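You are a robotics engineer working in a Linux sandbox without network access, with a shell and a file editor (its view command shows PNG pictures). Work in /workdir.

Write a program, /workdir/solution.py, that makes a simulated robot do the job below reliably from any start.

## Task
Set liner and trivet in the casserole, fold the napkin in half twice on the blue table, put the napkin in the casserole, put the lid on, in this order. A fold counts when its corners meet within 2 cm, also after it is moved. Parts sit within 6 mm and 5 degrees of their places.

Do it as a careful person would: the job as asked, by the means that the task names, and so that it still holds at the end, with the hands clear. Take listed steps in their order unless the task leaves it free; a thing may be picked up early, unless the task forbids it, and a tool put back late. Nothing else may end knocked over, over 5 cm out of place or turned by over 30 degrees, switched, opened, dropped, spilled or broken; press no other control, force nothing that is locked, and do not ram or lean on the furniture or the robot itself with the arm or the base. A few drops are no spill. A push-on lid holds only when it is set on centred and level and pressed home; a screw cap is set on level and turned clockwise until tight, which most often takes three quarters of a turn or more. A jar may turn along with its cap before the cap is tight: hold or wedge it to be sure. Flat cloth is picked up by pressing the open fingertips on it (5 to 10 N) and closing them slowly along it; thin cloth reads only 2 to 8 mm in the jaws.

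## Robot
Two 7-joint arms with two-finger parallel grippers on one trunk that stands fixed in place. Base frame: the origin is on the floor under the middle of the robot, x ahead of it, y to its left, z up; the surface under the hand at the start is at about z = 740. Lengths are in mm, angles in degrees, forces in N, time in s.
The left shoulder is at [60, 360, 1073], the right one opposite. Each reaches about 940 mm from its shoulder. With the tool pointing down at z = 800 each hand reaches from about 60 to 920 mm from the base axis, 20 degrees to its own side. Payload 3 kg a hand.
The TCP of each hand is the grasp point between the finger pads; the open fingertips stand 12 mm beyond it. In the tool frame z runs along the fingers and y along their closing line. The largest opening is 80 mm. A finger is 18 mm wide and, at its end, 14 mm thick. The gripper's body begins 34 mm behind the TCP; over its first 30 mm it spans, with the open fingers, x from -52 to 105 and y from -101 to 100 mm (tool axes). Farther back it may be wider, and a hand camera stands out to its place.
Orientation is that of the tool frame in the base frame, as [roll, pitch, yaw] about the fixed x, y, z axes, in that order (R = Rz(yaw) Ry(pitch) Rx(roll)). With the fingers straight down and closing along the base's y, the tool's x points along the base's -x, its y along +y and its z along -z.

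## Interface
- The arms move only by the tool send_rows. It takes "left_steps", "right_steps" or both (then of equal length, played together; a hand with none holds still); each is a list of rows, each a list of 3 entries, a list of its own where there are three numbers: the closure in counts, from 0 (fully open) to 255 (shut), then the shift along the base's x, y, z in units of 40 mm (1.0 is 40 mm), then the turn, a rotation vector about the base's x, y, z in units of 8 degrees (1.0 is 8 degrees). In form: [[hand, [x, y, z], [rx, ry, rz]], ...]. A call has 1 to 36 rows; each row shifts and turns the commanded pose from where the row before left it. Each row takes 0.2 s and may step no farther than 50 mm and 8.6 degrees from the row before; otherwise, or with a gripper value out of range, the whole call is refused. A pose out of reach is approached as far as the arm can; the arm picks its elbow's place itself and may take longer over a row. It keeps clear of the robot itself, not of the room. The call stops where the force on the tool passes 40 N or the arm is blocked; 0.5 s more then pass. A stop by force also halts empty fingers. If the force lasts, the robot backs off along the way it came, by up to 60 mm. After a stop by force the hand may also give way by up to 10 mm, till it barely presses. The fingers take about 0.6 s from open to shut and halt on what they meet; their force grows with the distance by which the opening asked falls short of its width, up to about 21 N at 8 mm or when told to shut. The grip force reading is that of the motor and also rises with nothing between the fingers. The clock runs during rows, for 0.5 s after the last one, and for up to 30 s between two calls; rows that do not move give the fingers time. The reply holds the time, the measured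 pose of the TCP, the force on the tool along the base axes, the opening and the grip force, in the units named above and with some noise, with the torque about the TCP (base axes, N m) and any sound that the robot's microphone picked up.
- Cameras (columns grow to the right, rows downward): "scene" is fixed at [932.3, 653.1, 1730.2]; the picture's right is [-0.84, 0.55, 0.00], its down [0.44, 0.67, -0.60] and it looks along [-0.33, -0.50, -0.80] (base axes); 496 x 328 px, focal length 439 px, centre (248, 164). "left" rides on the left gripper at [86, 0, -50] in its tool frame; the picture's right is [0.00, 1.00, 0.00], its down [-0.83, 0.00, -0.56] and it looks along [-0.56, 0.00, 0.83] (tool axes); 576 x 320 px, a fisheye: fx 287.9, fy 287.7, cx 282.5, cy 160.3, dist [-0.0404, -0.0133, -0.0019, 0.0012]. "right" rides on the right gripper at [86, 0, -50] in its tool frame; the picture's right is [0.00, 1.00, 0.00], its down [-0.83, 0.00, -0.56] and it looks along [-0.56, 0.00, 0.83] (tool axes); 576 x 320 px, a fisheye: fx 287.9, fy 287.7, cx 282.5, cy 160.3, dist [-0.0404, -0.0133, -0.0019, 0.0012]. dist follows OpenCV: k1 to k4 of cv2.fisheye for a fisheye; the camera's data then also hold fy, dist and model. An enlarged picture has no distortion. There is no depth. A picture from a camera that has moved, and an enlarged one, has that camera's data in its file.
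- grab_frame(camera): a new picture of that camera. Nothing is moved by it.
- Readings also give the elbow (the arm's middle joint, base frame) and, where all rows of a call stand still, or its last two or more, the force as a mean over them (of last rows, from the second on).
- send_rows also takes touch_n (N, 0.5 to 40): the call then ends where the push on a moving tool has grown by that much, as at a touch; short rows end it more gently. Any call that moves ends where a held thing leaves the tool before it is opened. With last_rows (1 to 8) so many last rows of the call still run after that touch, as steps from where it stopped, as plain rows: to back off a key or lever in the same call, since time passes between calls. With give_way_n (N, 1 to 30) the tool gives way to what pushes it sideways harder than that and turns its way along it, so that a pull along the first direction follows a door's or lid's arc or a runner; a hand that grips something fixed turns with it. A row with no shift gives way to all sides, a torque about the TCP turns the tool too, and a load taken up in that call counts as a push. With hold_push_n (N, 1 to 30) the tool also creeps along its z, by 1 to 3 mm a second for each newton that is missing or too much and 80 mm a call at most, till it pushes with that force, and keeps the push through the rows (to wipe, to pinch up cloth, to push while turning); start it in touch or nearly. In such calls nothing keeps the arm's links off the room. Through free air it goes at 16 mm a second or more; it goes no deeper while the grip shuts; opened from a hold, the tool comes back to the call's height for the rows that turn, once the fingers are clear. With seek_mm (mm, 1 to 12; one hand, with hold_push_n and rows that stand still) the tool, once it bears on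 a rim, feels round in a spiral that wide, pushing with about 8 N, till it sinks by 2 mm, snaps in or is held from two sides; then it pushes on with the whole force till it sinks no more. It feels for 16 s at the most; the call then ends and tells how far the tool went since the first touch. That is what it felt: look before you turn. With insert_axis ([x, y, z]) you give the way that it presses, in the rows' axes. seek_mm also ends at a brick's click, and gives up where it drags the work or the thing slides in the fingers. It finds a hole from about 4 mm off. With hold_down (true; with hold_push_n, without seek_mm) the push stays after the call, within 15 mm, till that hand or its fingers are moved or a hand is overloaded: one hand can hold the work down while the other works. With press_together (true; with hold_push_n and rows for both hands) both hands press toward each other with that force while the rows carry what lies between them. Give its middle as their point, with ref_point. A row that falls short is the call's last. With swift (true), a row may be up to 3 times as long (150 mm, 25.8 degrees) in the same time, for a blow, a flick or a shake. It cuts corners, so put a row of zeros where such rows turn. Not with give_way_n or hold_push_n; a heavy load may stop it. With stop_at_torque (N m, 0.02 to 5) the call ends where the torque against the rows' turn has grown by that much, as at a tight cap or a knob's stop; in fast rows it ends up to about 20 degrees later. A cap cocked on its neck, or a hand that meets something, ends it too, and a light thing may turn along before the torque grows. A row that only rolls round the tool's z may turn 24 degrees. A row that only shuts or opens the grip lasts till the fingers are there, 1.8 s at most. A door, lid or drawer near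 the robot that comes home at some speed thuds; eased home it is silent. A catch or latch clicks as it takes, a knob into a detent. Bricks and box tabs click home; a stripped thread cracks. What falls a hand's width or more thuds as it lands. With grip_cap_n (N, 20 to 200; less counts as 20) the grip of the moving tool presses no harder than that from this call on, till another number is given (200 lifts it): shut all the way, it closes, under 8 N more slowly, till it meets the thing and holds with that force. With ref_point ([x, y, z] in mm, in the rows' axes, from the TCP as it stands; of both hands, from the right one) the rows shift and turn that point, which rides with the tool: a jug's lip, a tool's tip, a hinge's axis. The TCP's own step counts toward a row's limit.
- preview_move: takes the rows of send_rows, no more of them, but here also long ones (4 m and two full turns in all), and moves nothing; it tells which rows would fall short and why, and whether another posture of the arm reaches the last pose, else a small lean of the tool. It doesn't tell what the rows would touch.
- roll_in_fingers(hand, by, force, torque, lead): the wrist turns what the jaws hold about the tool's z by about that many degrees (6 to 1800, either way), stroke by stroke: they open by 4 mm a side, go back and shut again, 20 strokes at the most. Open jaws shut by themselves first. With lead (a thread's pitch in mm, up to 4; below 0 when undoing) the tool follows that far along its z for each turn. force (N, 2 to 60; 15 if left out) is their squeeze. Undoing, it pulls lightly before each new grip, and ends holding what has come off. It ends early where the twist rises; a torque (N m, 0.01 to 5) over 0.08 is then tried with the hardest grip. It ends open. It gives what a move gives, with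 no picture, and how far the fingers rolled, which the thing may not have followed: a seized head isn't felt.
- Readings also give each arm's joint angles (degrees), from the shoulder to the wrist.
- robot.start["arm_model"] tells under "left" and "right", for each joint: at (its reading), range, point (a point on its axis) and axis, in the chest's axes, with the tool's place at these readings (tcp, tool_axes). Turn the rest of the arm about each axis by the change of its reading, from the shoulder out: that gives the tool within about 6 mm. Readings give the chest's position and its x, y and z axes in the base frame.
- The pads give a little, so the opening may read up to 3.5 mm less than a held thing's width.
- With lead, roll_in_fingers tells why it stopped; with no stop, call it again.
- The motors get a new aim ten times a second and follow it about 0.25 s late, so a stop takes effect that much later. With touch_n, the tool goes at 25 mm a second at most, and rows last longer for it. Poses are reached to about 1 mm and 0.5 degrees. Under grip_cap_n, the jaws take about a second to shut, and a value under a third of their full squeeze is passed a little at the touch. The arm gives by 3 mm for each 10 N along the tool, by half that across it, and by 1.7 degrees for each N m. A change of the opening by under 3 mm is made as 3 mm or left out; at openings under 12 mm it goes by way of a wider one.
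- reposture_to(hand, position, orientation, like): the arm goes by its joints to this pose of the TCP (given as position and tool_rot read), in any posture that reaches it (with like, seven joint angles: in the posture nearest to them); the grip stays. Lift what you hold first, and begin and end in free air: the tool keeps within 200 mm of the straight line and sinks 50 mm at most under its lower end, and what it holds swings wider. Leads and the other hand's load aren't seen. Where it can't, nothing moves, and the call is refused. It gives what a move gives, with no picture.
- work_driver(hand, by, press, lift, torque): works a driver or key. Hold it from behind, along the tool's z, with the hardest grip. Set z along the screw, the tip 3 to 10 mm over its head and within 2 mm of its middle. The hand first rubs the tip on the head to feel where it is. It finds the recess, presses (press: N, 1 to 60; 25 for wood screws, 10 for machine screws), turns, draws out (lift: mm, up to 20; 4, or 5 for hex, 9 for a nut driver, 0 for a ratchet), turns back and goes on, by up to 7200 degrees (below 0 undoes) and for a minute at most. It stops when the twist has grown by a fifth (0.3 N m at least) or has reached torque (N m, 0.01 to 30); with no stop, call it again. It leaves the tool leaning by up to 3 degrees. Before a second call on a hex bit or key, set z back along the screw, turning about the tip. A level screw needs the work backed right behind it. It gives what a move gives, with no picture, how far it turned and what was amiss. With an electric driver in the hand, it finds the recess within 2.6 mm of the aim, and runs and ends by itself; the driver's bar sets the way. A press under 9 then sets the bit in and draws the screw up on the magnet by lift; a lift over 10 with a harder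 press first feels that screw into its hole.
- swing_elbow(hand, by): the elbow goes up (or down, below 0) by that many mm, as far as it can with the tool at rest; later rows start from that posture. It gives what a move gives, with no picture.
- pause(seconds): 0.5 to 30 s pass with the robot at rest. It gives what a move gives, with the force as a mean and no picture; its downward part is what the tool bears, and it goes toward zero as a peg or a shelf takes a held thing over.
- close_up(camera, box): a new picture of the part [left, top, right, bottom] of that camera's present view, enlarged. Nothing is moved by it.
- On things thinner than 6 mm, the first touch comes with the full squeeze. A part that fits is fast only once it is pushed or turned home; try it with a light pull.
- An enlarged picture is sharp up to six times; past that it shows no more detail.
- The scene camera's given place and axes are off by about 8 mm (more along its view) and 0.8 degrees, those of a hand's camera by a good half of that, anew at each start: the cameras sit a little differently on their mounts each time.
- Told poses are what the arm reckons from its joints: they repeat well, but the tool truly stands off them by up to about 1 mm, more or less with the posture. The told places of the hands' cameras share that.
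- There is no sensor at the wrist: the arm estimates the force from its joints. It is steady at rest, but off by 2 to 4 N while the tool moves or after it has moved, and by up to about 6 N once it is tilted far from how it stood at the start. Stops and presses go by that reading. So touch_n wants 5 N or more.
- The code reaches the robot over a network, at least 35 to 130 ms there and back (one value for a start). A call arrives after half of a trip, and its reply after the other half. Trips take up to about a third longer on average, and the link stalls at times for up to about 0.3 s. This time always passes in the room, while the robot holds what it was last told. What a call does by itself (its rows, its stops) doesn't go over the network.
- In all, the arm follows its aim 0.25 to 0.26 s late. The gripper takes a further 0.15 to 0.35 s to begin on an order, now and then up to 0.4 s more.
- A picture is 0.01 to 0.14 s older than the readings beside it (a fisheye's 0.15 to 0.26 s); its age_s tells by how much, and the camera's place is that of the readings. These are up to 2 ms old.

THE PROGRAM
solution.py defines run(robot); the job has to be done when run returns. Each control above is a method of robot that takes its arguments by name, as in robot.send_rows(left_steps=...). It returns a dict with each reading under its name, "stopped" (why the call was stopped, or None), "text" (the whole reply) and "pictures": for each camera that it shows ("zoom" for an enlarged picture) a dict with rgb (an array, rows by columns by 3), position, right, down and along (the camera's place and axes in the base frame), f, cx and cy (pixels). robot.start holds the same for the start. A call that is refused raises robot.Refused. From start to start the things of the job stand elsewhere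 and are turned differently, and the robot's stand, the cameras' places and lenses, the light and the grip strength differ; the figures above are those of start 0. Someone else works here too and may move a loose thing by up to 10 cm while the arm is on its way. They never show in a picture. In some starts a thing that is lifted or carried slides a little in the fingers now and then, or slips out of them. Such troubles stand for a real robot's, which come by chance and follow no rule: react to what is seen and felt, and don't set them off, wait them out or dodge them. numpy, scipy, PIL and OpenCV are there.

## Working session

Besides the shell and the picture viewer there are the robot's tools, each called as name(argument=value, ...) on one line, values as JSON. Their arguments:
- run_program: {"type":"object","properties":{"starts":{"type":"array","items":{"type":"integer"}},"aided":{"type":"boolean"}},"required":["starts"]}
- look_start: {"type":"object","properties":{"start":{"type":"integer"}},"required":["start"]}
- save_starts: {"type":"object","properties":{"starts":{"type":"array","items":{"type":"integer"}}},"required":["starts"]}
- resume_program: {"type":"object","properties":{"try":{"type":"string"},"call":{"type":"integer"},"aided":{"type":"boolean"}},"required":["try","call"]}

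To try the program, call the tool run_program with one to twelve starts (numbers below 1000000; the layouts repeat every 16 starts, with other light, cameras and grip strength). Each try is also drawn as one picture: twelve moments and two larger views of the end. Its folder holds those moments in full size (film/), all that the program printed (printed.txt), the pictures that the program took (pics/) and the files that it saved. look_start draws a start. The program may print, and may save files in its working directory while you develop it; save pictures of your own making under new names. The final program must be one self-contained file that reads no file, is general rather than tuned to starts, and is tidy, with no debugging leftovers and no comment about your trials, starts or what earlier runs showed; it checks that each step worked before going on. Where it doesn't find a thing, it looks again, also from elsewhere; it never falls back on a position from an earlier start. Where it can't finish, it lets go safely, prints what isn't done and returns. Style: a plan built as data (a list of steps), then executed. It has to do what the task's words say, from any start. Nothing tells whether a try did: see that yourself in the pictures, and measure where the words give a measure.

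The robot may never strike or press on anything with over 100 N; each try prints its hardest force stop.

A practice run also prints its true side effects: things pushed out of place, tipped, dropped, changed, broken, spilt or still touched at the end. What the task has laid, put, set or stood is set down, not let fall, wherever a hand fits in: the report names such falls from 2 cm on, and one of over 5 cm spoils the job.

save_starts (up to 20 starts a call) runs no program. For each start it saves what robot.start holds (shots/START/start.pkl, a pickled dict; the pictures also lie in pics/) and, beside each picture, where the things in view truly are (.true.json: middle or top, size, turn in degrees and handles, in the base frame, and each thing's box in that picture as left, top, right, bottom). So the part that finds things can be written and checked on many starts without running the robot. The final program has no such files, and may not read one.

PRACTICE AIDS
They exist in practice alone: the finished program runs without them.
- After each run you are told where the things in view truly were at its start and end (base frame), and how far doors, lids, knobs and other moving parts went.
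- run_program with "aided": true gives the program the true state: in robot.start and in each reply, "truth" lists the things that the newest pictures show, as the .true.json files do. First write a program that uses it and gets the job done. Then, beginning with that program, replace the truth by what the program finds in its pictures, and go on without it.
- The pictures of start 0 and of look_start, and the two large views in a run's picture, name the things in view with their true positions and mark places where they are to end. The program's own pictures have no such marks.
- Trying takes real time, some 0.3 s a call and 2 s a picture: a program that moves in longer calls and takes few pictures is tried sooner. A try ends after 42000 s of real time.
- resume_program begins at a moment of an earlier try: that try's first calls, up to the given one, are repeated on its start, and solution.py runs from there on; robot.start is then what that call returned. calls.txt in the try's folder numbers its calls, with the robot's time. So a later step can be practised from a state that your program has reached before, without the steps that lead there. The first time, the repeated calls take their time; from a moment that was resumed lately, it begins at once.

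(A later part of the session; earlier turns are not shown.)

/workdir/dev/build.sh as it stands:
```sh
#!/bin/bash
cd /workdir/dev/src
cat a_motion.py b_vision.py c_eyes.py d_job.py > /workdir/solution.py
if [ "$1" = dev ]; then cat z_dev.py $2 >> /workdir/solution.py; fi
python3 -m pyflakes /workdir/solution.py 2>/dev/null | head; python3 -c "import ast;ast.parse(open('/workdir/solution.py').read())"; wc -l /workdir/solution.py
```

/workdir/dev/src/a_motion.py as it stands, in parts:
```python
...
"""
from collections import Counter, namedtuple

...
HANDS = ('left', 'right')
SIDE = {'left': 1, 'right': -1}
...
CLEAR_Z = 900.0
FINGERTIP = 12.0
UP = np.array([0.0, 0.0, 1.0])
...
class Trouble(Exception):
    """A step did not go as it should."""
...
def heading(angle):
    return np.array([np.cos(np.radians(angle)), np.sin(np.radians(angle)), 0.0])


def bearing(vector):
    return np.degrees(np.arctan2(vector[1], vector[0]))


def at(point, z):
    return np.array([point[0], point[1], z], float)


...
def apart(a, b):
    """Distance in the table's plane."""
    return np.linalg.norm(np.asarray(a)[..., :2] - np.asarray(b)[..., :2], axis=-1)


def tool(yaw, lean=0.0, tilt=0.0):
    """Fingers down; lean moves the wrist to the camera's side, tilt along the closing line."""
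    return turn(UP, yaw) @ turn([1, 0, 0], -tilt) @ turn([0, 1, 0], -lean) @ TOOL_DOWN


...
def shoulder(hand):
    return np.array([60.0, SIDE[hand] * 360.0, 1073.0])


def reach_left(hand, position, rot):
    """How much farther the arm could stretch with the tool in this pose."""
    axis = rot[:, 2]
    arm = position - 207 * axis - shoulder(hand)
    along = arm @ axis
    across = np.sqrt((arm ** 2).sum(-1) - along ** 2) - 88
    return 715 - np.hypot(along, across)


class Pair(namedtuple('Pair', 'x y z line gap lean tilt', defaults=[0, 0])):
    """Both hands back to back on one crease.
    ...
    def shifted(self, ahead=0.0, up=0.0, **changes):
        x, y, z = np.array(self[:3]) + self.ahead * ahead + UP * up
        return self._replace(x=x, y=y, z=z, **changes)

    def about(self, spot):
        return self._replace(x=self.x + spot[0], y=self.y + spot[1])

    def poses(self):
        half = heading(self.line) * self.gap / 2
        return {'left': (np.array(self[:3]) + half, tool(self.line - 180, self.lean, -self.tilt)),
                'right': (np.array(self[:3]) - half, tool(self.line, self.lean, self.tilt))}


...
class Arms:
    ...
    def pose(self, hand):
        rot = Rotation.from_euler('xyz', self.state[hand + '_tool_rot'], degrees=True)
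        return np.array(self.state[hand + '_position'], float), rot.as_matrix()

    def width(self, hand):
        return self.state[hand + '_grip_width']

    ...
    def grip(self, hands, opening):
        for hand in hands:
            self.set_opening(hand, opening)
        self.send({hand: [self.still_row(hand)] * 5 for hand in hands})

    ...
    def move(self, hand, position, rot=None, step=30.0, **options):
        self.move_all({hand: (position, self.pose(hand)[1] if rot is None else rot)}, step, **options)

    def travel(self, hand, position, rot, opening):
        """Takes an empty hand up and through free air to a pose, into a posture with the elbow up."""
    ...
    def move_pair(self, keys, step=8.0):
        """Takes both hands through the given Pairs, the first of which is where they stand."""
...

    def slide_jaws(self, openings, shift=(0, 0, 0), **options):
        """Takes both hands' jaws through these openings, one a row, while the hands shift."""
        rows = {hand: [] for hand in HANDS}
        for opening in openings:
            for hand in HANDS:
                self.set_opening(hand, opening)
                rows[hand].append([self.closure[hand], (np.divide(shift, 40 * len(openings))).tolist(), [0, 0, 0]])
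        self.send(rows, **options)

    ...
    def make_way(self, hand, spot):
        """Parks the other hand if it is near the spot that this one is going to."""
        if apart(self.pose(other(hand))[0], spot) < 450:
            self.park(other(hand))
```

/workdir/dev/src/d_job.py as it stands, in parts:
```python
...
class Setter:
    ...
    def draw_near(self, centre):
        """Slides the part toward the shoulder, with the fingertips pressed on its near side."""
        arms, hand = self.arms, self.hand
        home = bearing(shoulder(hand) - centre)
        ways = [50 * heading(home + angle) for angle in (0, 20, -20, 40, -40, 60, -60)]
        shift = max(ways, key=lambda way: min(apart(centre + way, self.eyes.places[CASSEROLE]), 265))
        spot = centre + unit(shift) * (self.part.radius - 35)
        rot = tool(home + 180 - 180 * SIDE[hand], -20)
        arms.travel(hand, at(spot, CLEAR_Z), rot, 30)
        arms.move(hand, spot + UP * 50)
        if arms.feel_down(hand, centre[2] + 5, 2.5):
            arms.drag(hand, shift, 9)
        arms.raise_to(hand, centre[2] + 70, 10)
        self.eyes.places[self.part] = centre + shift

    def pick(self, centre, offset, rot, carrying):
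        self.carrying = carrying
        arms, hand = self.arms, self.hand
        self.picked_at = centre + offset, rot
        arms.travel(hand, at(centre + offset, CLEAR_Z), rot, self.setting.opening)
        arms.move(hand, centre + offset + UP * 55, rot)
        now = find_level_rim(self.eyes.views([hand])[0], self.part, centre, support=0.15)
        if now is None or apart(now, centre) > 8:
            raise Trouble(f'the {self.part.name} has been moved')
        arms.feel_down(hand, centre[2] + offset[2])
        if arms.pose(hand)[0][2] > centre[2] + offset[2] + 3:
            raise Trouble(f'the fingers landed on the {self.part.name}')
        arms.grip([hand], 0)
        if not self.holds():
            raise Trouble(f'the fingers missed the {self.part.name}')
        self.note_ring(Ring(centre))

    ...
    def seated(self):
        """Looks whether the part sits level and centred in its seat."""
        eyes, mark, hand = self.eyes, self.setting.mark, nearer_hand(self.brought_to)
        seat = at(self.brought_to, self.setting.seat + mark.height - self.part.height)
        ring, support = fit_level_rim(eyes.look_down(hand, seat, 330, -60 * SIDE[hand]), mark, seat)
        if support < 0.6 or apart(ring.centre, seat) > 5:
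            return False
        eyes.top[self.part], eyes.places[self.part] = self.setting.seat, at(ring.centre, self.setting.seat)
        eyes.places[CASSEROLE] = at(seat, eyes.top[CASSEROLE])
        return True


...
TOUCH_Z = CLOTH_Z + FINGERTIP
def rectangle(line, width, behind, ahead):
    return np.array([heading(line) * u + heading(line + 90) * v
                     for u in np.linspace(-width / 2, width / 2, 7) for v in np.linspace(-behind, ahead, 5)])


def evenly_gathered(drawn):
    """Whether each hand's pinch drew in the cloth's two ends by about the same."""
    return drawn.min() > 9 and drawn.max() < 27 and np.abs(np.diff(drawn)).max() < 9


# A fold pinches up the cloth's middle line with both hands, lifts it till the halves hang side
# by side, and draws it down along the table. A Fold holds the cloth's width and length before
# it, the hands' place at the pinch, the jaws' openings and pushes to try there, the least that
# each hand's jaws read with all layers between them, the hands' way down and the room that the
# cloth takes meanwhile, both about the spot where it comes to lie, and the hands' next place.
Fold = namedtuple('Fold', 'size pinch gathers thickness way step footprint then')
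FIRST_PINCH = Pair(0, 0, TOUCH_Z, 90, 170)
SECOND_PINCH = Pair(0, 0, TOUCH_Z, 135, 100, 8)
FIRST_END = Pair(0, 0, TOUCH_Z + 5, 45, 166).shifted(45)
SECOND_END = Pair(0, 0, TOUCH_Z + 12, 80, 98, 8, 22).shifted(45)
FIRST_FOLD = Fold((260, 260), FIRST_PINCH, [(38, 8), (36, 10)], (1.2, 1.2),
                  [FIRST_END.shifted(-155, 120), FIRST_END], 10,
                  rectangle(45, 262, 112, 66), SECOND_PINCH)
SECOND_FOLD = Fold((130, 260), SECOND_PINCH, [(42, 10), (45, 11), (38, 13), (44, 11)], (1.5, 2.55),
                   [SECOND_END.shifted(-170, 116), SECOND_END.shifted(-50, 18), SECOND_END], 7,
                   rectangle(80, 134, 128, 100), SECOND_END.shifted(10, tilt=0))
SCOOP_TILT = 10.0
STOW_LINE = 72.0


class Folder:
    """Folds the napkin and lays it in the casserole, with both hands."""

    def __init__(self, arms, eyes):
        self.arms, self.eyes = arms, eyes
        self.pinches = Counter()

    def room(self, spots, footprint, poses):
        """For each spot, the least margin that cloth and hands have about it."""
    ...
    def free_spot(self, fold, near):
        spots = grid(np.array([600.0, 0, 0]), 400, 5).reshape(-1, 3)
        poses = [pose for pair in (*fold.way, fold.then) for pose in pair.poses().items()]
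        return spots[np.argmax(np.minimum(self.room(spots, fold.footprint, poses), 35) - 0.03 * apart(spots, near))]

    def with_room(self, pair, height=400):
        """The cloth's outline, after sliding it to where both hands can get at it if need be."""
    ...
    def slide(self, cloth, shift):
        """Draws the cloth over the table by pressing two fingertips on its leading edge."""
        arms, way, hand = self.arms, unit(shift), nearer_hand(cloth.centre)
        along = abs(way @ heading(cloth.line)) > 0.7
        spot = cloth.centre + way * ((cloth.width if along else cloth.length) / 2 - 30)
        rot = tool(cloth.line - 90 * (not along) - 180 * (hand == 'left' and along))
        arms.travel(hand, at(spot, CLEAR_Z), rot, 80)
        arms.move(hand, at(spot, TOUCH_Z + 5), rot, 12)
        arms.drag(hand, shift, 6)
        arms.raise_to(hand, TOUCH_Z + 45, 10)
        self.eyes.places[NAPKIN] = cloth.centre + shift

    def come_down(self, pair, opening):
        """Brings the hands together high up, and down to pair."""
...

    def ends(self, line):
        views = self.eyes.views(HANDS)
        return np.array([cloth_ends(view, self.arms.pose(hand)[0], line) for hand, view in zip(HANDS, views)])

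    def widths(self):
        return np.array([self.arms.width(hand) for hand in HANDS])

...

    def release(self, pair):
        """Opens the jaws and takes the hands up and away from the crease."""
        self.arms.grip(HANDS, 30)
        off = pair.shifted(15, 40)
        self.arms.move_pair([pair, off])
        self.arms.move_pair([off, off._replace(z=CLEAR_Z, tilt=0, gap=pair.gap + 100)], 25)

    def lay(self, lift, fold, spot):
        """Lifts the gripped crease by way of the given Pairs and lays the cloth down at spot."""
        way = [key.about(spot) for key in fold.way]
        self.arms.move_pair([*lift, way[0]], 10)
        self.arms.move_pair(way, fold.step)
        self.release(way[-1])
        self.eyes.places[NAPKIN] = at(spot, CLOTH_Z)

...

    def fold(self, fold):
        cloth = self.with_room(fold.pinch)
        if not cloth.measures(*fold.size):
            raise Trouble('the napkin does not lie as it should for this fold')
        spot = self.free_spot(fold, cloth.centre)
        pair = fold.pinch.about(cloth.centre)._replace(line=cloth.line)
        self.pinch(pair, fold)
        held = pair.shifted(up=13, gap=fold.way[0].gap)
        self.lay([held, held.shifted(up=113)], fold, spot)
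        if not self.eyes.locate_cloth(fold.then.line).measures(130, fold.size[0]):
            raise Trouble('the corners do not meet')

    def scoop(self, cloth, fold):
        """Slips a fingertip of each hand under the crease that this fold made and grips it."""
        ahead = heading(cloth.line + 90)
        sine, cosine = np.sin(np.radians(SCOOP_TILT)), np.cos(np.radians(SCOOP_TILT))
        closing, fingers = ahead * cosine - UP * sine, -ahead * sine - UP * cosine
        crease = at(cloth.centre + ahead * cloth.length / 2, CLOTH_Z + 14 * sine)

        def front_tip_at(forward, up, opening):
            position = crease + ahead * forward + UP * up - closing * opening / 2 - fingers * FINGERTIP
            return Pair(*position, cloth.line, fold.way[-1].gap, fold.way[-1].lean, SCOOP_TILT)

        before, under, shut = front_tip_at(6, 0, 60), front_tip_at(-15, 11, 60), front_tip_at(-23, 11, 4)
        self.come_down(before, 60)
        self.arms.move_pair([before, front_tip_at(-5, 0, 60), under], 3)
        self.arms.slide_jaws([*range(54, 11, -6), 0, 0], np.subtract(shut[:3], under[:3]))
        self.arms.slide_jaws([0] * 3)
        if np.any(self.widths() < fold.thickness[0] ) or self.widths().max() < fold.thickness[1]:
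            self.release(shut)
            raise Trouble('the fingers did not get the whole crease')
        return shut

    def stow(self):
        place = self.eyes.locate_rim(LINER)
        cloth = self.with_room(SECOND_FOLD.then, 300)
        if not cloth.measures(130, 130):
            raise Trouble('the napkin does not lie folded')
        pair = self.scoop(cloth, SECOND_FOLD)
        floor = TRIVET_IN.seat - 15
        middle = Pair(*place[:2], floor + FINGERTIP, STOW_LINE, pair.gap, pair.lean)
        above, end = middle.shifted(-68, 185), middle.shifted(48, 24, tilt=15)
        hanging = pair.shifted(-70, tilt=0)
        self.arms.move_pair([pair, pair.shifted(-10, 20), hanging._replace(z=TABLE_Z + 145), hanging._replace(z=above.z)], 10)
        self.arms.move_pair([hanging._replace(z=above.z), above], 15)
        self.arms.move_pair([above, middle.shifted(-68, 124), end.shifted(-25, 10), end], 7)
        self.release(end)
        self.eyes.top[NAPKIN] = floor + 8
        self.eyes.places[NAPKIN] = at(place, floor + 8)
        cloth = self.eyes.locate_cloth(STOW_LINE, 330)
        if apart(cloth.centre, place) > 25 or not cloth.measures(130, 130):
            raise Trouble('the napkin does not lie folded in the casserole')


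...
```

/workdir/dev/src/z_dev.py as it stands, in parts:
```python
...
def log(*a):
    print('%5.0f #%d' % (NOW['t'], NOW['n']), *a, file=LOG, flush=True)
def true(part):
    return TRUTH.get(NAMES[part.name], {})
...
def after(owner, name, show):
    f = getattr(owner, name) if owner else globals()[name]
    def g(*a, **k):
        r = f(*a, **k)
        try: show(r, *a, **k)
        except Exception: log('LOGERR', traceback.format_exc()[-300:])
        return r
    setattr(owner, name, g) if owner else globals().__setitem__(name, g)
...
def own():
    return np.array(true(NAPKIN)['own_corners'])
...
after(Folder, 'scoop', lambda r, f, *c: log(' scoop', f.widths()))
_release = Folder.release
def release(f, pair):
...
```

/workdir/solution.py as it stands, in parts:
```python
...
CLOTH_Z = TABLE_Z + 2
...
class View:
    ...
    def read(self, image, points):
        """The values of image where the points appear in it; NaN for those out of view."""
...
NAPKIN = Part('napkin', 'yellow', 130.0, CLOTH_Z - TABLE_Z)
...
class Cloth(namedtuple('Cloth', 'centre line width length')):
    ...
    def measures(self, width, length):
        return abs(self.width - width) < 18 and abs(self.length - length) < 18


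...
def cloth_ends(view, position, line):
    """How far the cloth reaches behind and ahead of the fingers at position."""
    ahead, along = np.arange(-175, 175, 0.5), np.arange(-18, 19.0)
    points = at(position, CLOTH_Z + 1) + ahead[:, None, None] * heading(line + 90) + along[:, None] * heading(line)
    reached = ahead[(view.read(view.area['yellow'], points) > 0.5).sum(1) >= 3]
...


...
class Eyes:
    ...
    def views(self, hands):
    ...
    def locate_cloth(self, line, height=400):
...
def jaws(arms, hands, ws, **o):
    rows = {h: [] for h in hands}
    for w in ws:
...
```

```bash
cd /workdir/dev; grep -h -B3 'STOP' ../runs/031_start{0,2,13,15}/log.txt | grep -v 'cloth\|rim' | sed 's/^ *//; s/\. / /g' | tr -s ' ' | cut -c1-210 | head -50; tail -8 ../runs/032_start12/log.txt | cut -c1-200
```

```text
104 #78 posture right [ 561 -460 900.] [ -16 9 4 135 -1 35 -100.] [ 189 -390 1372.] dt 2.1
111 #83 picked liner right 2.9 [ 561.3 -459.7 783.1] yaw 90
115 #85 STOP stopped in row 6 (right hand): the held thing left the tool; the commanded pose is now the measured one [320.4, 480.0, 1079.8] [560.9, -459.8, 884.3]
--
400 #234 posture left [486 313 900.] [ 0 -4 7 156 26 20 -116.] [ 120 350 1394.] dt 2.4
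405 #236 posture right [446 56 900.] [ 9 18 36 131 -33 25 -10.] [ 211 -285 1353.] dt 2.7
409 #238 STOP stopped in row 7 (left hand): the arm was blocked (arm near the other arm); the commanded pose is now the meas [474.2, 238.7, 807.5] [457.4, 129.3, 807.6]
410 #239 STOP stopped in row 2 (left hand): the arm was blocked (arm near the other arm); the commanded pose is now the meas [473.8, 238.0, 807.5] [457.1, 130.3, 807.8]
410 #240 STOP stopped in row 3 (left hand): the arm was blocked (arm near the other arm); the commanded pose is now the meas [474.1, 237.8, 805.4] [458.1, 131.1, 806.0]
412 #241 STOP stopped in row 3 (left hand): the arm was blocked (arm near the other arm); the commanded pose is now the meas [473.9, 237.4, 805.3] [457.8, 131.3, 806.0]
412 #242 STOP stopped in row 3 (left hand): the arm was blocked (arm near the other arm); the commanded pose is now the meas [473.9, 237.5, 805.3] [457.8, 131.4, 805.9]
--
362 #205 posture left [489 312 900.] [ -2 -4 9 156 26 20 -114.] [ 122 349 1393.] dt 2.5
366 #207 posture right [458 54 900.] [ 10 19 34 130 -32 25 -14.] [ 215 -284 1350.] dt 3.0
370 #209 STOP stopped in row 6 (left hand): the arm was blocked (arm near the other arm); the commanded pose is now the meas [480.7, 242.0, 812.6] [468.0, 123.7, 812.7]
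371 #210 STOP stopped in row 3 (left hand): the arm was blocked (arm near the other arm); the commanded pose is now the meas [479.8, 240.0, 811.6] [466.3, 126.0, 811.2]
--
248 #164 posture left [464 343 900.] [ 4 -6 -2 155 -0 31 -82.] [ 110 359 1396.] dt 1.8
253 #166 posture right [487 84 900.] [ 27 25 20 112 -12 44 -41.] [ 230 -241 1325.] dt 3.0
261 #172 STOP stopped in row 8 (left hand): the force on the tool passed its limit at 46 N (the readings are from after the [468.7, 298.0, 753.2] [483.9, 129.5, 754.2]
--
381 #229 posture left [489 339 900.] [ -6 -4 9 155 27 22 -123.] [ 122 353 1394.] dt 2.5
386 #231 posture right [441 84 900.] [ 14 21 35 127 -35 28 -4.] [ 219 -272 1344.] dt 2.8
390 #233 STOP stopped in row 7 (left hand): the arm was blocked (arm near the other arm); the commanded pose is now the meas [474.7, 264.1, 804.6] [454.9, 159.5, 804.8]
391 #234 STOP stopped in row 3 (left hand): the arm was blocked (arm near the other arm); the commanded pose is now the meas [474.9, 264.2, 805.7] [454.8, 159.6, 805.0]
392 #235 STOP stopped in row 3 (left hand): the arm was blocked (arm near the other arm); the commanded pose is now the meas [474.9, 264.2, 805.7] [454.8, 159.7, 805.0]
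393 #236 STOP stopped in row 3 (left hand): the arm was blocked (arm near the other arm); the commanded pose is now the meas [475.1, 263.8, 805.0] [454.7, 159.7, 804.9]
394 #237 STOP stopped in row 3 (left hand): the arm was blocked (arm near the other arm); the commanded pose is now the meas [475.1, 263.8, 805.0] [454.8, 159.7, 805.0]
396 #238 STOP stopped in row 3 (left hand): the arm was blocked (arm near the other arm); the commanded pose is now the meas [474.6, 262.3, 803.8] [455.5, 161.0, 804.1]
397 #239 STOP stopped in row 3 (left hand): the arm was blocked (arm near the other arm); the commanded pose is now the meas [475.1, 262.6, 803.6] [456.0, 161.2, 804.1]
--
422 #252 posture left [489 340 900.] [ -5 -4 8 155 27 22 -123.] [ 122 354 1393.] dt 2.5
427 #254 posture right [441 84 900.] [ 14 21 35 126 -34 28 -5.] [ 219 -272 1344.] dt 2.9
431 #256 STOP stopped in row 6 (left hand): the arm was blocked (arm near the other arm); the commanded pose is now the meas [475.7, 268.1, 809.9] [455.4, 157.0, 809.2]
432 #257 STOP stopped in row 3 (left hand): the arm was blocked (arm near the other arm); the commanded pose is now the meas [475.2, 267.7, 809.8] [454.7, 156.7, 810.6]
433 #258 STOP stopped in row 3 (left hand): the arm was blocked (arm near the other arm); the commanded pose is now the meas [476.0, 267.2, 809.4] [455.7, 157.0, 809.8]
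434 #259 STOP stopped in row 4 (left hand): the arm was blocked (arm near the other arm); the commanded pose is now the meas [475.0, 265.1, 806.1] [455.1, 159.3, 806.5]
435 #260 STOP stopped in row 3 (left hand): the arm was blocked (arm near the other arm); the commanded pose is now the meas [475.1, 264.5, 805.6] [455.6, 160.2, 806.2]
436 #261 STOP stopped in row 3 (left hand): the arm was blocked (arm near the other arm); the commanded pose is now the meas [475.1, 264.6, 805.4] [455.8, 160.3, 805.8]
--
466 #265 posture left [527 322 900.] [ 11 2 -6 149 23 20 -109.] [ 150 351 1387.] dt 2.1
471 #267 posture right [515 62 900.] [ 8 26 35 120 -32 29 -22.] [ 251 -286 1327.] dt 3.1
476 #269 STOP stopped in row 11 (left hand): the arm was blocked (arm near the other arm); the commanded pose is now the mea [523.7, 241.7, 781.9] [519.2, 143.1, 782.1]
478 #271 STOP stopped in row 1 (left hand): the arm was blocked (forearm on the other arm); the commanded pose is now the me [523.7, 240.2, 761.9] [519.7, 143.3, 762.3]
   16 #12  edge 331.09015942825727
   17 #13    posture left [496. 343. 900.] [ 18.  -1. -16. 150.  -1.  31. -87.] [ 136.  359. 1391.] dt 1.9
   25 #16  slid [ 0. 25.]
   28 #18    posture left [ 496.  214. 1058.] [ 40.  -7. -12. 128. -26.  74. -51.] [ 101.  347. 1397.] dt 1.8
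   34 #22    posture left [496. 396. 900.] [  7.  -1. -12. 149.  -0.  32. -95.] [ 138.  368. 1390.] dt 2.0
   38 #24    posture right [495. 136. 900.] [ 38.  31.  12. 102.  -9.  48. -36.] [ 233. -204. 1302.] dt 2.1
   44 #29 TROUBLE the napkin has been moved
   47 #30 !! trouble
```

```bash
cd /workdir/dev; cp -r src src_031; grep -h ' pinch False' ../runs/02[89]_start*/log.txt | grep -v 'before \[1[45]' | sed 's/^ *//; s/\. / /g' | tr -s ' ' | cut -c1-150 | head; python3 - <<'E'
import re
p='src/a_motion.py'; s=open(p).read()
s=s.replace('''    def slide_jaws(self, openings, shift=(0, 0, 0), **options):
        """Takes both hands' jaws through these openings, one a row, while the hands shift."""
        rows = {hand: [] for hand in HANDS}
        for opening in openings:
            for hand in HANDS:
''','''    def slide_jaws(self, openings, shift=(0, 0, 0), hands=HANDS, **options):
        """Takes the jaws through these openings, one a row, while the hands shift."""
        rows = {hand: [] for hand in hands}
        for opening in openings:
            for hand in hands:
''')
s=s.replace('''def reach_left(hand''','''def facing(point):
    """The line along which the two hands stand side by side at point with the arms well apart."""
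    return 90 + np.mean([bearing(point - shoulder(hand)) for hand in HANDS])


def reach_left(hand''')
open(p,'w').write(s)

p='src/d_job.py'; s=open(p).read()
s=s.replace('''        rot = tool(home + 180 - 180 * SIDE[hand], -20)
''','''        rot = tool(home + 180 - 180 * SIDE[hand], -20)
        arms.make_way(hand, spot)
''')
s=s.replace('''        self.picked_at = centre + offset, rot
''','''        self.picked_at = centre + offset, rot
        arms.make_way(hand, centre)
''')
s=s.replace('''        arms.travel(hand, at(spot, CLEAR_Z), rot, 80)
''','''        arms.make_way(hand, spot)
        arms.travel(hand, at(spot, CLEAR_Z), rot, 80)
''')
s=s.replace("if support < 0.6 or apart","if support < 0.5 or apart")
a=s.index('def evenly_gathered'); b=s.index('class Folder')
s=s[:a]+'''# A fold pinches up the cloth's middle line with both hands, lifts it till the halves hang side
# by side, and draws it down along the table. A Fold holds the cloth's width and length before
# it, the hands' place at the pinch, the jaws' opening and the push there, the least that each
# hand's jaws read with all layers between them, the hands' way down and the room that the cloth
# takes meanwhile, both about the spot where it comes to lie, and the hands' next place.
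Fold = namedtuple('Fold', 'size pinch opening push thickness way step footprint then')
FIRST_PINCH = Pair(0, 0, TOUCH_Z, 90, 170)
SECOND_PINCH = Pair(0, 0, TOUCH_Z, 135, 100, 8)
FIRST_END = Pair(0, 0, TOUCH_Z + 5, 45, 166).shifted(45)
SECOND_END = Pair(0, 0, TOUCH_Z + 12, 102, 98, 8, 22).shifted(45)
FIRST_FOLD = Fold((260, 260), FIRST_PINCH, 38, 8, {'left': 1.2, 'right': 1.2},
                  [FIRST_END.shifted(-155, 120), FIRST_END], 10,
                  rectangle(FIRST_END.line, 262, 112, 66), SECOND_PINCH)
SECOND_FOLD = Fold((130, 260), SECOND_PINCH, 40, 10, {'left': 1.4, 'right': 2.45},
                   [SECOND_END.shifted(-170, 116), SECOND_END.shifted(-50, 18), SECOND_END], 7,
                   rectangle(SECOND_END.line, 134, 128, 100), SECOND_END.shifted(10, tilt=0))
CRUMPLED = 7.2
RIDGE_LIFT = 24.0
SCOOP_TILT = 10.0


'''+s[b:]
s=s.replace("        self.pinches = Counter()\n","        self.doubted = None\n")
a=s.index('    def ends(self, line)'); b=s.index('    def release(self, pair)')
s=s[:a]+'''    def extent(self, line):
        """How far the cloth reaches behind, ahead and outside of the right hand's fingers."""
        view, position = self.eyes.views(['right'])[0], self.arms.pose('right')[0]
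        return *cloth_ends(view, position, line), cloth_ends(view, position, line - 90)[0]

    def still_there(self, cloth, pair):
        """Whether the cloth lies under the fingers as it was seen from above, or was seen so twice."""
        behind, ahead, outside = self.extent(pair.line)
        margin = (self.arms.pose('right')[0] - cloth.centre) @ heading(pair.line) + cloth.width / 2
        if abs(behind - ahead) < 9 and abs(behind + ahead - cloth.length) < 30 and abs(outside - margin) < 10:
            return True
        seen_twice = self.doubted is not None and apart(self.doubted, cloth.centre) < 3
        self.doubted = cloth.centre
        return seen_twice

    def loose_hands(self, fold):
        """The hands that do not hold all layers flat between their jaws."""
        return [hand for hand in HANDS if not fold.thickness[hand] < self.arms.width(hand) < CRUMPLED]

    def pinch(self, pair, fold):
        """Gathers the cloth between the fingertips and lifts the ridge; a bad gather is smoothed out."""
        arms, lifted = self.arms, pair.shifted(up=RIDGE_LIFT)
        arms.slide_jaws([fold.opening] * 8, hold_push_n=fold.push)
        arms.slide_jaws([*range(fold.opening - 4, 12, -4), 0, 0, 0], hold_push_n=fold.push)
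        arms.move_pair([pair, lifted], 4)
        for _ in range(3):
            if len(self.loose_hands(fold)) == 1:
                self.regrasp(*self.loose_hands(fold), pair)
        behind, ahead, _ = self.extent(pair.line)
        if self.loose_hands(fold) or abs(behind - ahead) > 14:
            arms.move_pair([lifted, pair.shifted(up=4)], 4)
            arms.slide_jaws([0] * 6, hold_push_n=fold.push)
            arms.slide_jaws(range(14, 56, 4), hold_push_n=fold.push)
            arms.slide_jaws([54] * 3, UP * 16)
            raise Trouble('the pinch did not gather all layers evenly')

    def regrasp(self, hand, pair):
        """Takes a new, deeper grip on the ridge that the other hand holds up."""
        arms, (position, rot) = self.arms, pair.poses()[hand]
        arms.grip([hand], 56)
        arms.move(hand, position + UP * 4, rot, 5)
        arms.slide_jaws([*range(52, 12, -4), 0, 0, 0, 0], hands=[hand])
        arms.move(hand, position + UP * RIDGE_LIFT, rot, 4)

'''+s[b:]
a=s.index('    def lay(self'); b=s.index('    def scoop(self')
s=s[:a]+'''    def fold(self, fold):
        cloth = self.with_room(fold.pinch)
        if not cloth.measures(*fold.size):
            raise Trouble('the napkin does not lie as it should for this fold')
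        spot = self.free_spot(fold, cloth.centre)
        pair = fold.pinch.about(cloth.centre + 3 * heading(cloth.line))._replace(line=cloth.line)
        self.come_down(pair.shifted(up=6), fold.opening)
        if not self.still_there(cloth, pair):
            raise Trouble('the napkin has been moved')
        self.pinch(pair, fold)
        way = [key.about(spot) for key in fold.way]
        held = pair.shifted(up=RIDGE_LIFT, gap=way[0].gap)
        self.arms.move_pair([held, held._replace(z=TOUCH_Z + 126), way[0]], 10)
        self.arms.move_pair(way, fold.step)
        self.release(way[-1])
        self.eyes.places[NAPKIN] = at(spot, CLOTH_Z)
        if not self.eyes.locate_cloth(fold.then.line).measures(130, fold.size[0]):
            raise Trouble('the corners do not meet')

'''+s[b:]
s=s.replace('''    def scoop(self, cloth, fold):
        """Slips a fingertip of each hand under the crease that this fold made and grips it."""''','''    def scoop(self, cloth):
        """Slips a fingertip of each hand under the second crease and grips it."""''')
s=s.replace("fold.way[-1].gap, fold.way[-1].lean, SCOOP_TILT","SECOND_END.gap, SECOND_END.lean, SCOOP_TILT")
s=s.replace('''        if np.any(self.widths() < fold.thickness[0] ) or self.widths().max() < fold.thickness[1]:
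''','''        if self.loose_hands(SECOND_FOLD):
''')
s=s.replace("self.scoop(cloth, SECOND_FOLD)","self.scoop(cloth)")
s=s.replace("floor + FINGERTIP, STOW_LINE,","floor + FINGERTIP, facing(place),").replace("locate_cloth(STOW_LINE, 330)","locate_cloth(middle.line, 330)")
open(p,'w').write(s)
p='src/a_motion.py'; s=open(p).read()
s=s.replace("from collections import Counter, namedtuple","from collections import namedtuple")
open(p,'w').write(s)

p='src/z_dev.py'; s=open(p).read()
a=s.index('CS = []'); b=s.index('_release = Folder.release')
s=s[:a]+'''Folder.widths = lambda f: np.array([f.arms.width(h) for h in HANDS])
CS = []
def show_extent(r, f, line):
    o = []
    if true(NAPKIN):
        if f.widths().min() > 20: CS[:] = [own()]
        else:
            e = heading(line + 90); C0 = CS[0]; d = (C0 - own()) @ e * np.sign((C0 - C0.mean(0)) @ e)
            o = ['drawn', d.round().astype(int)[[0, 1, 3, 2]]]
    log(' extent', np.round(r).astype(int), 'w', f.widths(), *o)
after(Folder, 'extent', show_extent)
_regrasp = Folder.regrasp
def regrasp(f, hand, pair):
    log(' regrasp', hand); f.extent(pair.line); _regrasp(f, hand, pair)
Folder.regrasp = regrasp
after(Folder, 'scoop', lambda r, f, *c: log(' scoop', f.widths()))
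'''+s[b:]
open(p,'w').write(s)
E
cat > src/y_re.py <<'E'
RNG = []
def rng(f):
    if not RNG: RNG.append(np.random.default_rng(int(abs(f.arms.robot.start['left_position'][0] * 1000 + f.arms.robot.start['right_position'][1] * 10))))
    return RNG[0]
_fold = Folder.fold
def fold_(f, fold):
    if fold.size[0] == 260:
        end = FIRST_END.shifted(up=7, tilt=22); fold = fold._replace(way=[end.shifted(-155, 120), end])
    else:
        fold = fold._replace(push=7.5)
    _fold(f, fold)
Folder.fold = fold_
E
./build.sh dev y_re.py; grep -n 'Counter\|STOW_LINE\|widths' ../solution.py | head
```

```text
421 #230 pinch False w [8.9 3.6] before [137 146 127 132.] gathered [-5 14 20 18.] true [ 16 -19 -19 25.]
460 #248 pinch False w [2.4 6.2] before [138 146 122 129.] gathered [-2 20 16 18.] true [ 15 -20 -20 22.]
339 #177 pinch False w [3.8 3.8] before [137 152 128 131.] gathered [ 5 19 22 23.] true [ 16 -19 -32 21.]
377 #204 pinch False w [2.4 4.8] before [138 144 128 130.] gathered [22 12 16 19.] true [ 12 -20 -22 12.]
417 #222 pinch False w [2.7 3.1] before [136 143 126 128.] gathered [20 34 16 25.] true [ 15 -23 -33 15.]
490 #258 pinch False w [8.8 2 ] before [131 142 122 126.] gathered [ 6 16 17 18.] true [ 14 -19 -28 16.]
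1213 /workdir/solution.py
1175:Folder.widths = lambda f: np.array([f.arms.width(h) for h in HANDS])
1180:        if f.widths().min() > 20: CS[:] = [own()]
1184:    log(' extent', np.round(r).astype(int), 'w', f.widths(), *o)
1190:after(Folder, 'scoop', lambda r, f, *c: log(' scoop', f.widths()))
1193:    log(' release', f.widths()); _release(f, pair)
```

```bash
cd /workdir/dev; cat >> src/y_re.py <<'E'
FORCE = []
_loose = Folder.loose_hands
def loose(f, fold):
    return _loose(f, fold) or (['right'] if fold.size[0] == 130 and not FORCE else [])
Folder.loose_hands = loose
def regrasp2(f, hand, pair):
    FORCE.append(1); v = rng(f).integers(2)
    log(' regrasp', hand, 'variant', v); f.extent(pair.line)
    if v == 0: return _regrasp(f, hand, pair)
    arms, (position, rot) = f.arms, pair.poses()[hand]
    arms.grip([hand], 44)
    arms.move(hand, position + UP * 4, rot, 5)
    arms.slide_jaws([44] * 6 + [*range(40, 12, -4), 0, 0, 0, 0], hands=[hand], hold_push_n=8)
    arms.move(hand, position + UP * RIDGE_LIFT, rot, 4)
Folder.regrasp = regrasp2
E
./build.sh dev y_re.py
```

```text
1228 /workdir/solution.py
```

run_program(starts=[0,1,2,3,4,5,6,7,10,11,13,15], aided=true)

```text
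start 0: the program ran to its end; ended at 464 s after 258 calls; force stops 0; side effects: none; picture: runs/033_start0/film.png
truly, at the start (base frame, mm): casserole middle [498.0, -149.0, 768.0], turned -96.0 degrees; steel liner middle [669.0, -461.0, 767.0], turned -122.0 degrees; steel trivet middle [554.0, 423.0, 750.0], turned 29.0 degrees; napkin middle [500.0, 133.0, 741.0], its own corners [[367.0, 257.0, 741.0], [380.0, -2.0, 742.0], [632.0, 8.0, 743.0], [626.0, 267.0, 742.0]], 100% lying open; blue table top [700.0, 0.0, 740.0], turned -90.0 degrees; casserole top [498.0, -149.0, 756.0], turned -96.0 degrees; casserole lid middle [856.0, 51.0, 763.0], turned -134.0 degrees
truly, at the end (base frame, mm): casserole middle [497.0, -148.0, 768.0], turned -96.0 degrees; blue table top [700.0, 0.0, 740.0], turned -90.0 degrees; casserole lid middle [497.0, -145.0, 817.0], turned -134.0 degrees
Done.

start 1: the program ran to its end; ended at 501 s after 263 calls; force stops 0; side effects: none; picture: runs/033_start1/film.png
truly, at the start (base frame, mm): casserole middle [540.0, -216.0, 768.0], turned -106.0 degrees; steel liner middle [477.0, -517.0, 767.0], turned -87.0 degrees; steel trivet middle [647.0, 396.0, 750.0], turned 77.0 degrees; napkin middle [520.0, 88.0, 741.0], its own corners [[384.0, 208.0, 741.0], [405.0, -50.0, 743.0], [656.0, -33.0, 743.0], [642.0, 225.0, 742.0]], 100% lying open; blue table top [700.0, -50.0, 740.0], turned -90.0 degrees; casserole top [540.0, -216.0, 756.0], turned -106.0 degrees; casserole lid middle [857.0, 0.0, 763.0], turned 103.0 degrees
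truly, at the end (base frame, mm): casserole middle [539.0, -216.0, 768.0], turned -106.0 degrees; steel liner middle [539.0, -214.0, 775.0], turned -84.0 degrees; steel trivet middle [539.0, -211.0, 762.0], turned 78.0 degrees; blue table top [700.0, -50.0, 740.0], turned -90.0 degrees; casserole lid middle [539.0, -214.0, 817.0], turned 103.0 degrees
Done.

start 2: the program ran to its end; ended at 461 s after 251 calls; force stops 0; side effects: none; picture: runs/033_start2/film.png
truly, at the start (base frame, mm): casserole middle [496.0, -159.0, 768.0], turned -91.0 degrees; steel liner middle [523.0, -466.0, 767.0], turned -34.0 degrees; steel trivet middle [578.0, 430.0, 750.0], turned -170.0 degrees; napkin middle [520.0, 138.0, 741.0], its own corners [[384.0, 258.0, 741.0], [405.0, 0.0, 743.0], [656.0, 17.0, 743.0], [642.0, 275.0, 742.0]], 100% lying open; blue table top [700.0, 0.0, 740.0], turned -90.0 degrees; casserole top [496.0, -159.0, 756.0], turned -91.0 degrees; casserole lid middle [844.0, 65.0, 763.0], turned 87.0 degrees
truly, at the end (base frame, mm): casserole middle [496.0, -159.0, 768.0], turned -91.0 degrees; steel liner middle [495.0, -157.0, 775.0], turned -38.0 degrees; steel trivet middle [495.0, -155.0, 762.0], turned -172.0 degrees; blue table top [700.0, 0.0, 740.0], turned -90.0 degrees; casserole lid middle [496.0, -156.0, 817.0], turned 86.0 degrees
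Done.

start 3: the program ran to its end; ended at 456 s after 253 calls; force stops 0; side effects: none; picture: runs/033_start3/film.png
truly, at the start (base frame, mm): casserole middle [482.0, -195.0, 768.0], turned -89.0 degrees; steel liner middle [469.0, -516.0, 767.0], turned 132.0 degrees; steel trivet middle [603.0, 375.0, 750.0], turned 15.0 degrees; napkin middle [520.0, 88.0, 741.0], its own corners [[384.0, 208.0, 741.0], [405.0, -50.0, 743.0], [656.0, -33.0, 743.0], [642.0, 225.0, 742.0]], 100% lying open; blue table top [700.0, -50.0, 740.0], turned -90.0 degrees; casserole top [482.0, -195.0, 756.0], turned -89.0 degrees; casserole lid middle [850.0, -39.0, 763.0], turned 21.0 degrees
truly, at the end (base frame, mm): casserole middle [481.0, -195.0, 768.0], turned -89.0 degrees; steel liner middle [482.0, -194.0, 775.0], turned 129.0 degrees; steel trivet middle [482.0, -192.0, 762.0], turned 14.0 degrees; blue table top [700.0, -50.0, 740.0], turned -90.0 degrees; casserole lid middle [483.0, -196.0, 817.0], turned 20.0 degrees
Done.

start 4: the program ran to its end; ended at 534 s after 298 calls; force stops 0; side effects: none; picture: runs/033_start4/film.png
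truly, at the start (base frame, mm): casserole middle [492.0, -195.0, 768.0], turned -94.0 degrees; steel liner middle [550.0, -504.0, 767.0], turned 64.0 degrees; steel trivet middle [501.0, 406.0, 750.0], turned -61.0 degrees; napkin middle [520.0, 88.0, 741.0], its own corners [[384.0, 208.0, 741.0], [405.0, -50.0, 743.0], [656.0, -33.0, 743.0], [642.0, 225.0, 742.0]], 100% lying open; blue table top [700.0, -50.0, 740.0], turned -90.0 degrees; casserole top [492.0, -195.0, 756.0], turned -94.0 degrees; casserole lid middle [867.0, 42.0, 763.0], turned 65.0 degrees
truly, at the end (base frame, mm): casserole middle [493.0, -194.0, 768.0], turned -94.0 degrees; blue table top [700.0, -50.0, 740.0], turned -90.0 degrees; casserole lid middle [493.0, -192.0, 817.0], turned 66.0 degrees
put the napkin in the casserole: the fingers did not get the whole crease
Done.

start 5: the program ran to its end; ended at 290 s after 194 calls; force stops 0; side effects: none; picture: runs/033_start5/film.png
truly, at the start (base frame, mm): casserole middle [504.0, -244.0, 768.0], turned 90.0 degrees; steel liner middle [544.0, -521.0, 767.0], turned -10.0 degrees; steel trivet middle [439.0, 422.0, 750.0], turned -20.0 degrees; napkin middle [520.0, 88.0, 741.0], its own corners [[384.0, 208.0, 741.0], [405.0, -50.0, 743.0], [656.0, -33.0, 743.0], [642.0, 225.0, 742.0]], 100% lying open; blue table top [700.0, -50.0, 740.0], turned -90.0 degrees; casserole top [504.0, -244.0, 756.0], turned 90.0 degrees; casserole lid middle [821.0, 22.0, 763.0], turned -107.0 degrees
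truly, at the end (base frame, mm): casserole middle [503.0, -244.0, 768.0], turned 90.0 degrees; steel liner middle [504.0, -242.0, 775.0], turned -8.0 degrees; steel trivet middle [504.0, -241.0, 762.0], turned -22.0 degrees; napkin middle [534.0, 72.0, 742.0], its own corners [[665.0, 126.0, 742.0], [486.0, -60.0, 741.0], [486.0, -65.0, 742.0], [670.0, 117.0, 743.0]], 52% lying open; blue table top [700.0, -50.0, 740.0], turned -90.0 degrees; casserole top [503.0, -244.0, 756.0], turned 90.0 degrees; casserole lid middle [821.0, 22.0, 763.0], turned -107.0 degrees
set the liner in the casserole: the liner has been moved
fold the napkin in half: a hand cannot get to its pose
fold the napkin in half: the napkin does not lie as it should for this fold
fold the napkin in half: the napkin does not lie as it should for this fold
fold the napkin in half: the napkin does not lie as it should for this fold
fold the napkin in half: the napkin does not lie as it should for this fold
fold the napkin in half: the napkin does not lie as it should for this fold
Not done: fold the napkin in half; fold the napkin in half again; put the napkin in the casserole; put the lid on

start 6: the program ran to its end; ended at 539 s after 292 calls; force stops 0; side effects: none; picture: runs/033_start6/film.png
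truly, at the start (base frame, mm): casserole middle [582.0, -172.0, 768.0], turned -90.0 degrees; steel liner middle [608.0, -474.0, 767.0], turned -161.0 degrees; steel trivet middle [627.0, 426.0, 750.0], turned 124.0 degrees; napkin middle [520.0, 138.0, 741.0], its own corners [[384.0, 258.0, 741.0], [405.0, 0.0, 743.0], [656.0, 17.0, 743.0], [642.0, 275.0, 742.0]], 100% lying open; blue table top [700.0, 0.0, 740.0], turned -90.0 degrees; casserole top [582.0, -172.0, 756.0], turned -90.0 degrees; casserole lid middle [879.0, 20.0, 763.0], turned -102.0 degrees
truly, at the end (base frame, mm): casserole middle [582.0, -171.0, 768.0], turned -89.0 degrees; steel liner middle [581.0, -169.0, 775.0], turned -157.0 degrees; steel trivet middle [582.0, -168.0, 762.0], turned 127.0 degrees; napkin middle [573.0, -159.0, 761.0], its own corners [[638.0, -217.0, 760.0], [629.0, -224.0, 758.0], [604.0, -243.0, 757.0], [626.0, -224.0, 762.0]], 27% lying open; blue table top [700.0, 0.0, 740.0], turned -90.0 degrees; casserole lid middle [582.0, -169.0, 817.0], turned -101.0 degrees
Done.

start 7: the program ran to its end; ended at 546 s after 280 calls; force stops 0; side effects: none; picture: runs/033_start7/film.png
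truly, at the start (base frame, mm): casserole middle [624.0, -67.0, 768.0], turned -89.0 degrees; steel liner middle [652.0, -337.0, 767.0], turned -5.0 degrees; steel trivet middle [688.0, 542.0, 750.0], turned 50.0 degrees; napkin middle [620.0, 238.0, 741.0], its own corners [[484.0, 358.0, 741.0], [505.0, 100.0, 743.0], [756.0, 117.0, 743.0], [742.0, 375.0, 742.0]], 100% lying open; blue table top [800.0, 100.0, 740.0], turned -90.0 degrees; casserole top [624.0, -67.0, 756.0], turned -89.0 degrees; casserole lid middle [902.0, 143.0, 763.0], turned 88.0 degrees
truly, at the end (base frame, mm): casserole middle [623.0, -66.0, 768.0], turned -90.0 degrees; blue table top [800.0, 100.0, 740.0], turned -90.0 degrees; casserole lid middle [622.0, -66.0, 817.0], turned 88.0 degrees
put the napkin in the casserole: the fingers did not get the whole crease
Done.

start 10: the program ran to its end; ended at 525 s after 294 calls; force stops 1, the hardest at 40 N; side effects: none; picture: runs/033_start10/film.png
truly, at the start (base frame, mm): casserole middle [542.0, -234.0, 768.0], turned -91.0 degrees; steel liner middle [536.0, -524.0, 767.0], turned 17.0 degrees; steel trivet middle [589.0, 376.0, 750.0], turned 124.0 degrees; napkin middle [559.0, 81.0, 741.0], its own corners [[430.0, 209.0, 741.0], [436.0, -50.0, 742.0], [688.0, -47.0, 743.0], [688.0, 211.0, 742.0]], 100% lying open; blue table top [750.0, -50.0, 740.0], turned -90.0 degrees; casserole top [542.0, -234.0, 756.0], turned -91.0 degrees; casserole lid middle [897.0, -172.0, 763.0], turned 137.0 degrees
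truly, at the end (base frame, mm): casserole middle [541.0, -234.0, 768.0], turned -91.0 degrees; steel liner middle [541.0, -234.0, 775.0], turned 19.0 degrees; steel trivet middle [541.0, -232.0, 762.0], turned 127.0 degrees; blue table top [750.0, -50.0, 740.0], turned -90.0 degrees; casserole lid middle [542.0, -234.0, 817.0], turned 136.0 degrees
Done.

start 11: the program ran to its end; ended at 479 s after 255 calls; force stops 0; side effects: none; picture: runs/033_start11/film.png
truly, at the start (base frame, mm): casserole middle [508.0, -188.0, 768.0], turned -93.0 degrees; steel liner middle [588.0, -511.0, 767.0], turned -61.0 degrees; steel trivet middle [541.0, 359.0, 750.0], turned 6.0 degrees; napkin middle [487.0, 113.0, 741.0], its own corners [[347.0, 228.0, 741.0], [376.0, -29.0, 742.0], [627.0, -3.0, 743.0], [604.0, 254.0, 742.0]], 100% lying open; blue table top [700.0, -50.0, 740.0], turned -90.0 degrees; casserole top [508.0, -188.0, 756.0], turned -93.0 degrees; casserole lid middle [828.0, -72.0, 763.0], turned -113.0 degrees
truly, at the end (base frame, mm): casserole middle [508.0, -188.0, 768.0], turned -93.0 degrees; steel liner middle [508.0, -188.0, 775.0], turned -62.0 degrees; steel trivet middle [509.0, -185.0, 762.0], turned 7.0 degrees; blue table top [700.0, -50.0, 740.0], turned -90.0 degrees; casserole lid middle [509.0, -189.0, 817.0], turned -113.0 degrees
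Done.

start 13: the program ran to its end; ended at 590 s after 327 calls; force stops 1, the hardest at 47 N; side effects: none; picture: runs/033_start13/film.png
truly, at the start (base frame, mm): casserole middle [542.0, -111.0, 768.0], turned -93.0 degrees; steel liner middle [550.0, -445.0, 767.0], turned -87.0 degrees; steel trivet middle [540.0, 488.0, 750.0], turned -117.0 degrees; napkin middle [482.0, 177.0, 741.0], its own corners [[342.0, 292.0, 741.0], [372.0, 35.0, 741.0], [622.0, 61.0, 743.0], [599.0, 318.0, 742.0]], 100% lying open; blue table top [700.0, 50.0, 740.0], turned -90.0 degrees; casserole top [542.0, -111.0, 756.0], turned -93.0 degrees; casserole lid middle [855.0, 178.0, 763.0], turned 23.0 degrees
truly, at the end (base frame, mm): casserole middle [544.0, -113.0, 768.0], turned -94.0 degrees; steel liner middle [543.0, -112.0, 775.0], turned -84.0 degrees; steel trivet middle [543.0, -109.0, 762.0], turned -117.0 degrees; blue table top [700.0, 50.0, 740.0], turned -90.0 degrees; casserole lid middle [544.0, -113.0, 817.0], turned 22.0 degrees
set the liner in the casserole: the liner has been moved
set the liner in the casserole: the liner caught on the way down
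Done.

start 15: the program ran to its end; ended at 548 s after 304 calls; force stops 0; side effects: none; picture: runs/033_start15/film.png
truly, at the start (base frame, mm): casserole middle [499.0, -134.0, 768.0], turned 11.0 degrees; steel liner middle [487.0, -423.0, 767.0], turned 179.0 degrees; steel trivet middle [630.0, 499.0, 750.0], turned 116.0 degrees; napkin middle [520.0, 188.0, 741.0], its own corners [[384.0, 308.0, 741.0], [405.0, 50.0, 743.0], [656.0, 67.0, 743.0], [642.0, 325.0, 742.0]], 100% lying open; blue table top [700.0, 50.0, 740.0], turned -90.0 degrees; casserole top [499.0, -134.0, 756.0], turned 11.0 degrees; casserole lid middle [850.0, 70.0, 763.0], turned 177.0 degrees
truly, at the end (base frame, mm): casserole middle [499.0, -134.0, 768.0], turned 11.0 degrees; steel trivet middle [624.0, 485.0, 750.0], turned 112.0 degrees; blue table top [700.0, 50.0, 740.0], turned -90.0 degrees; casserole lid middle [498.0, -133.0, 817.0], turned 176.0 degrees
set the trivet in the liner: stopped in row 7 (left hand): the held thing left the tool; the commanded pose is now the measured one
set the trivet in the liner: the trivet is not where the hand should hold it
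fold the napkin in half: there is no room for the hands at the napkin
put the lid on: stopped in row 3 (left hand): the held thing left the tool; the commanded pose is now the measured one
Done.
```

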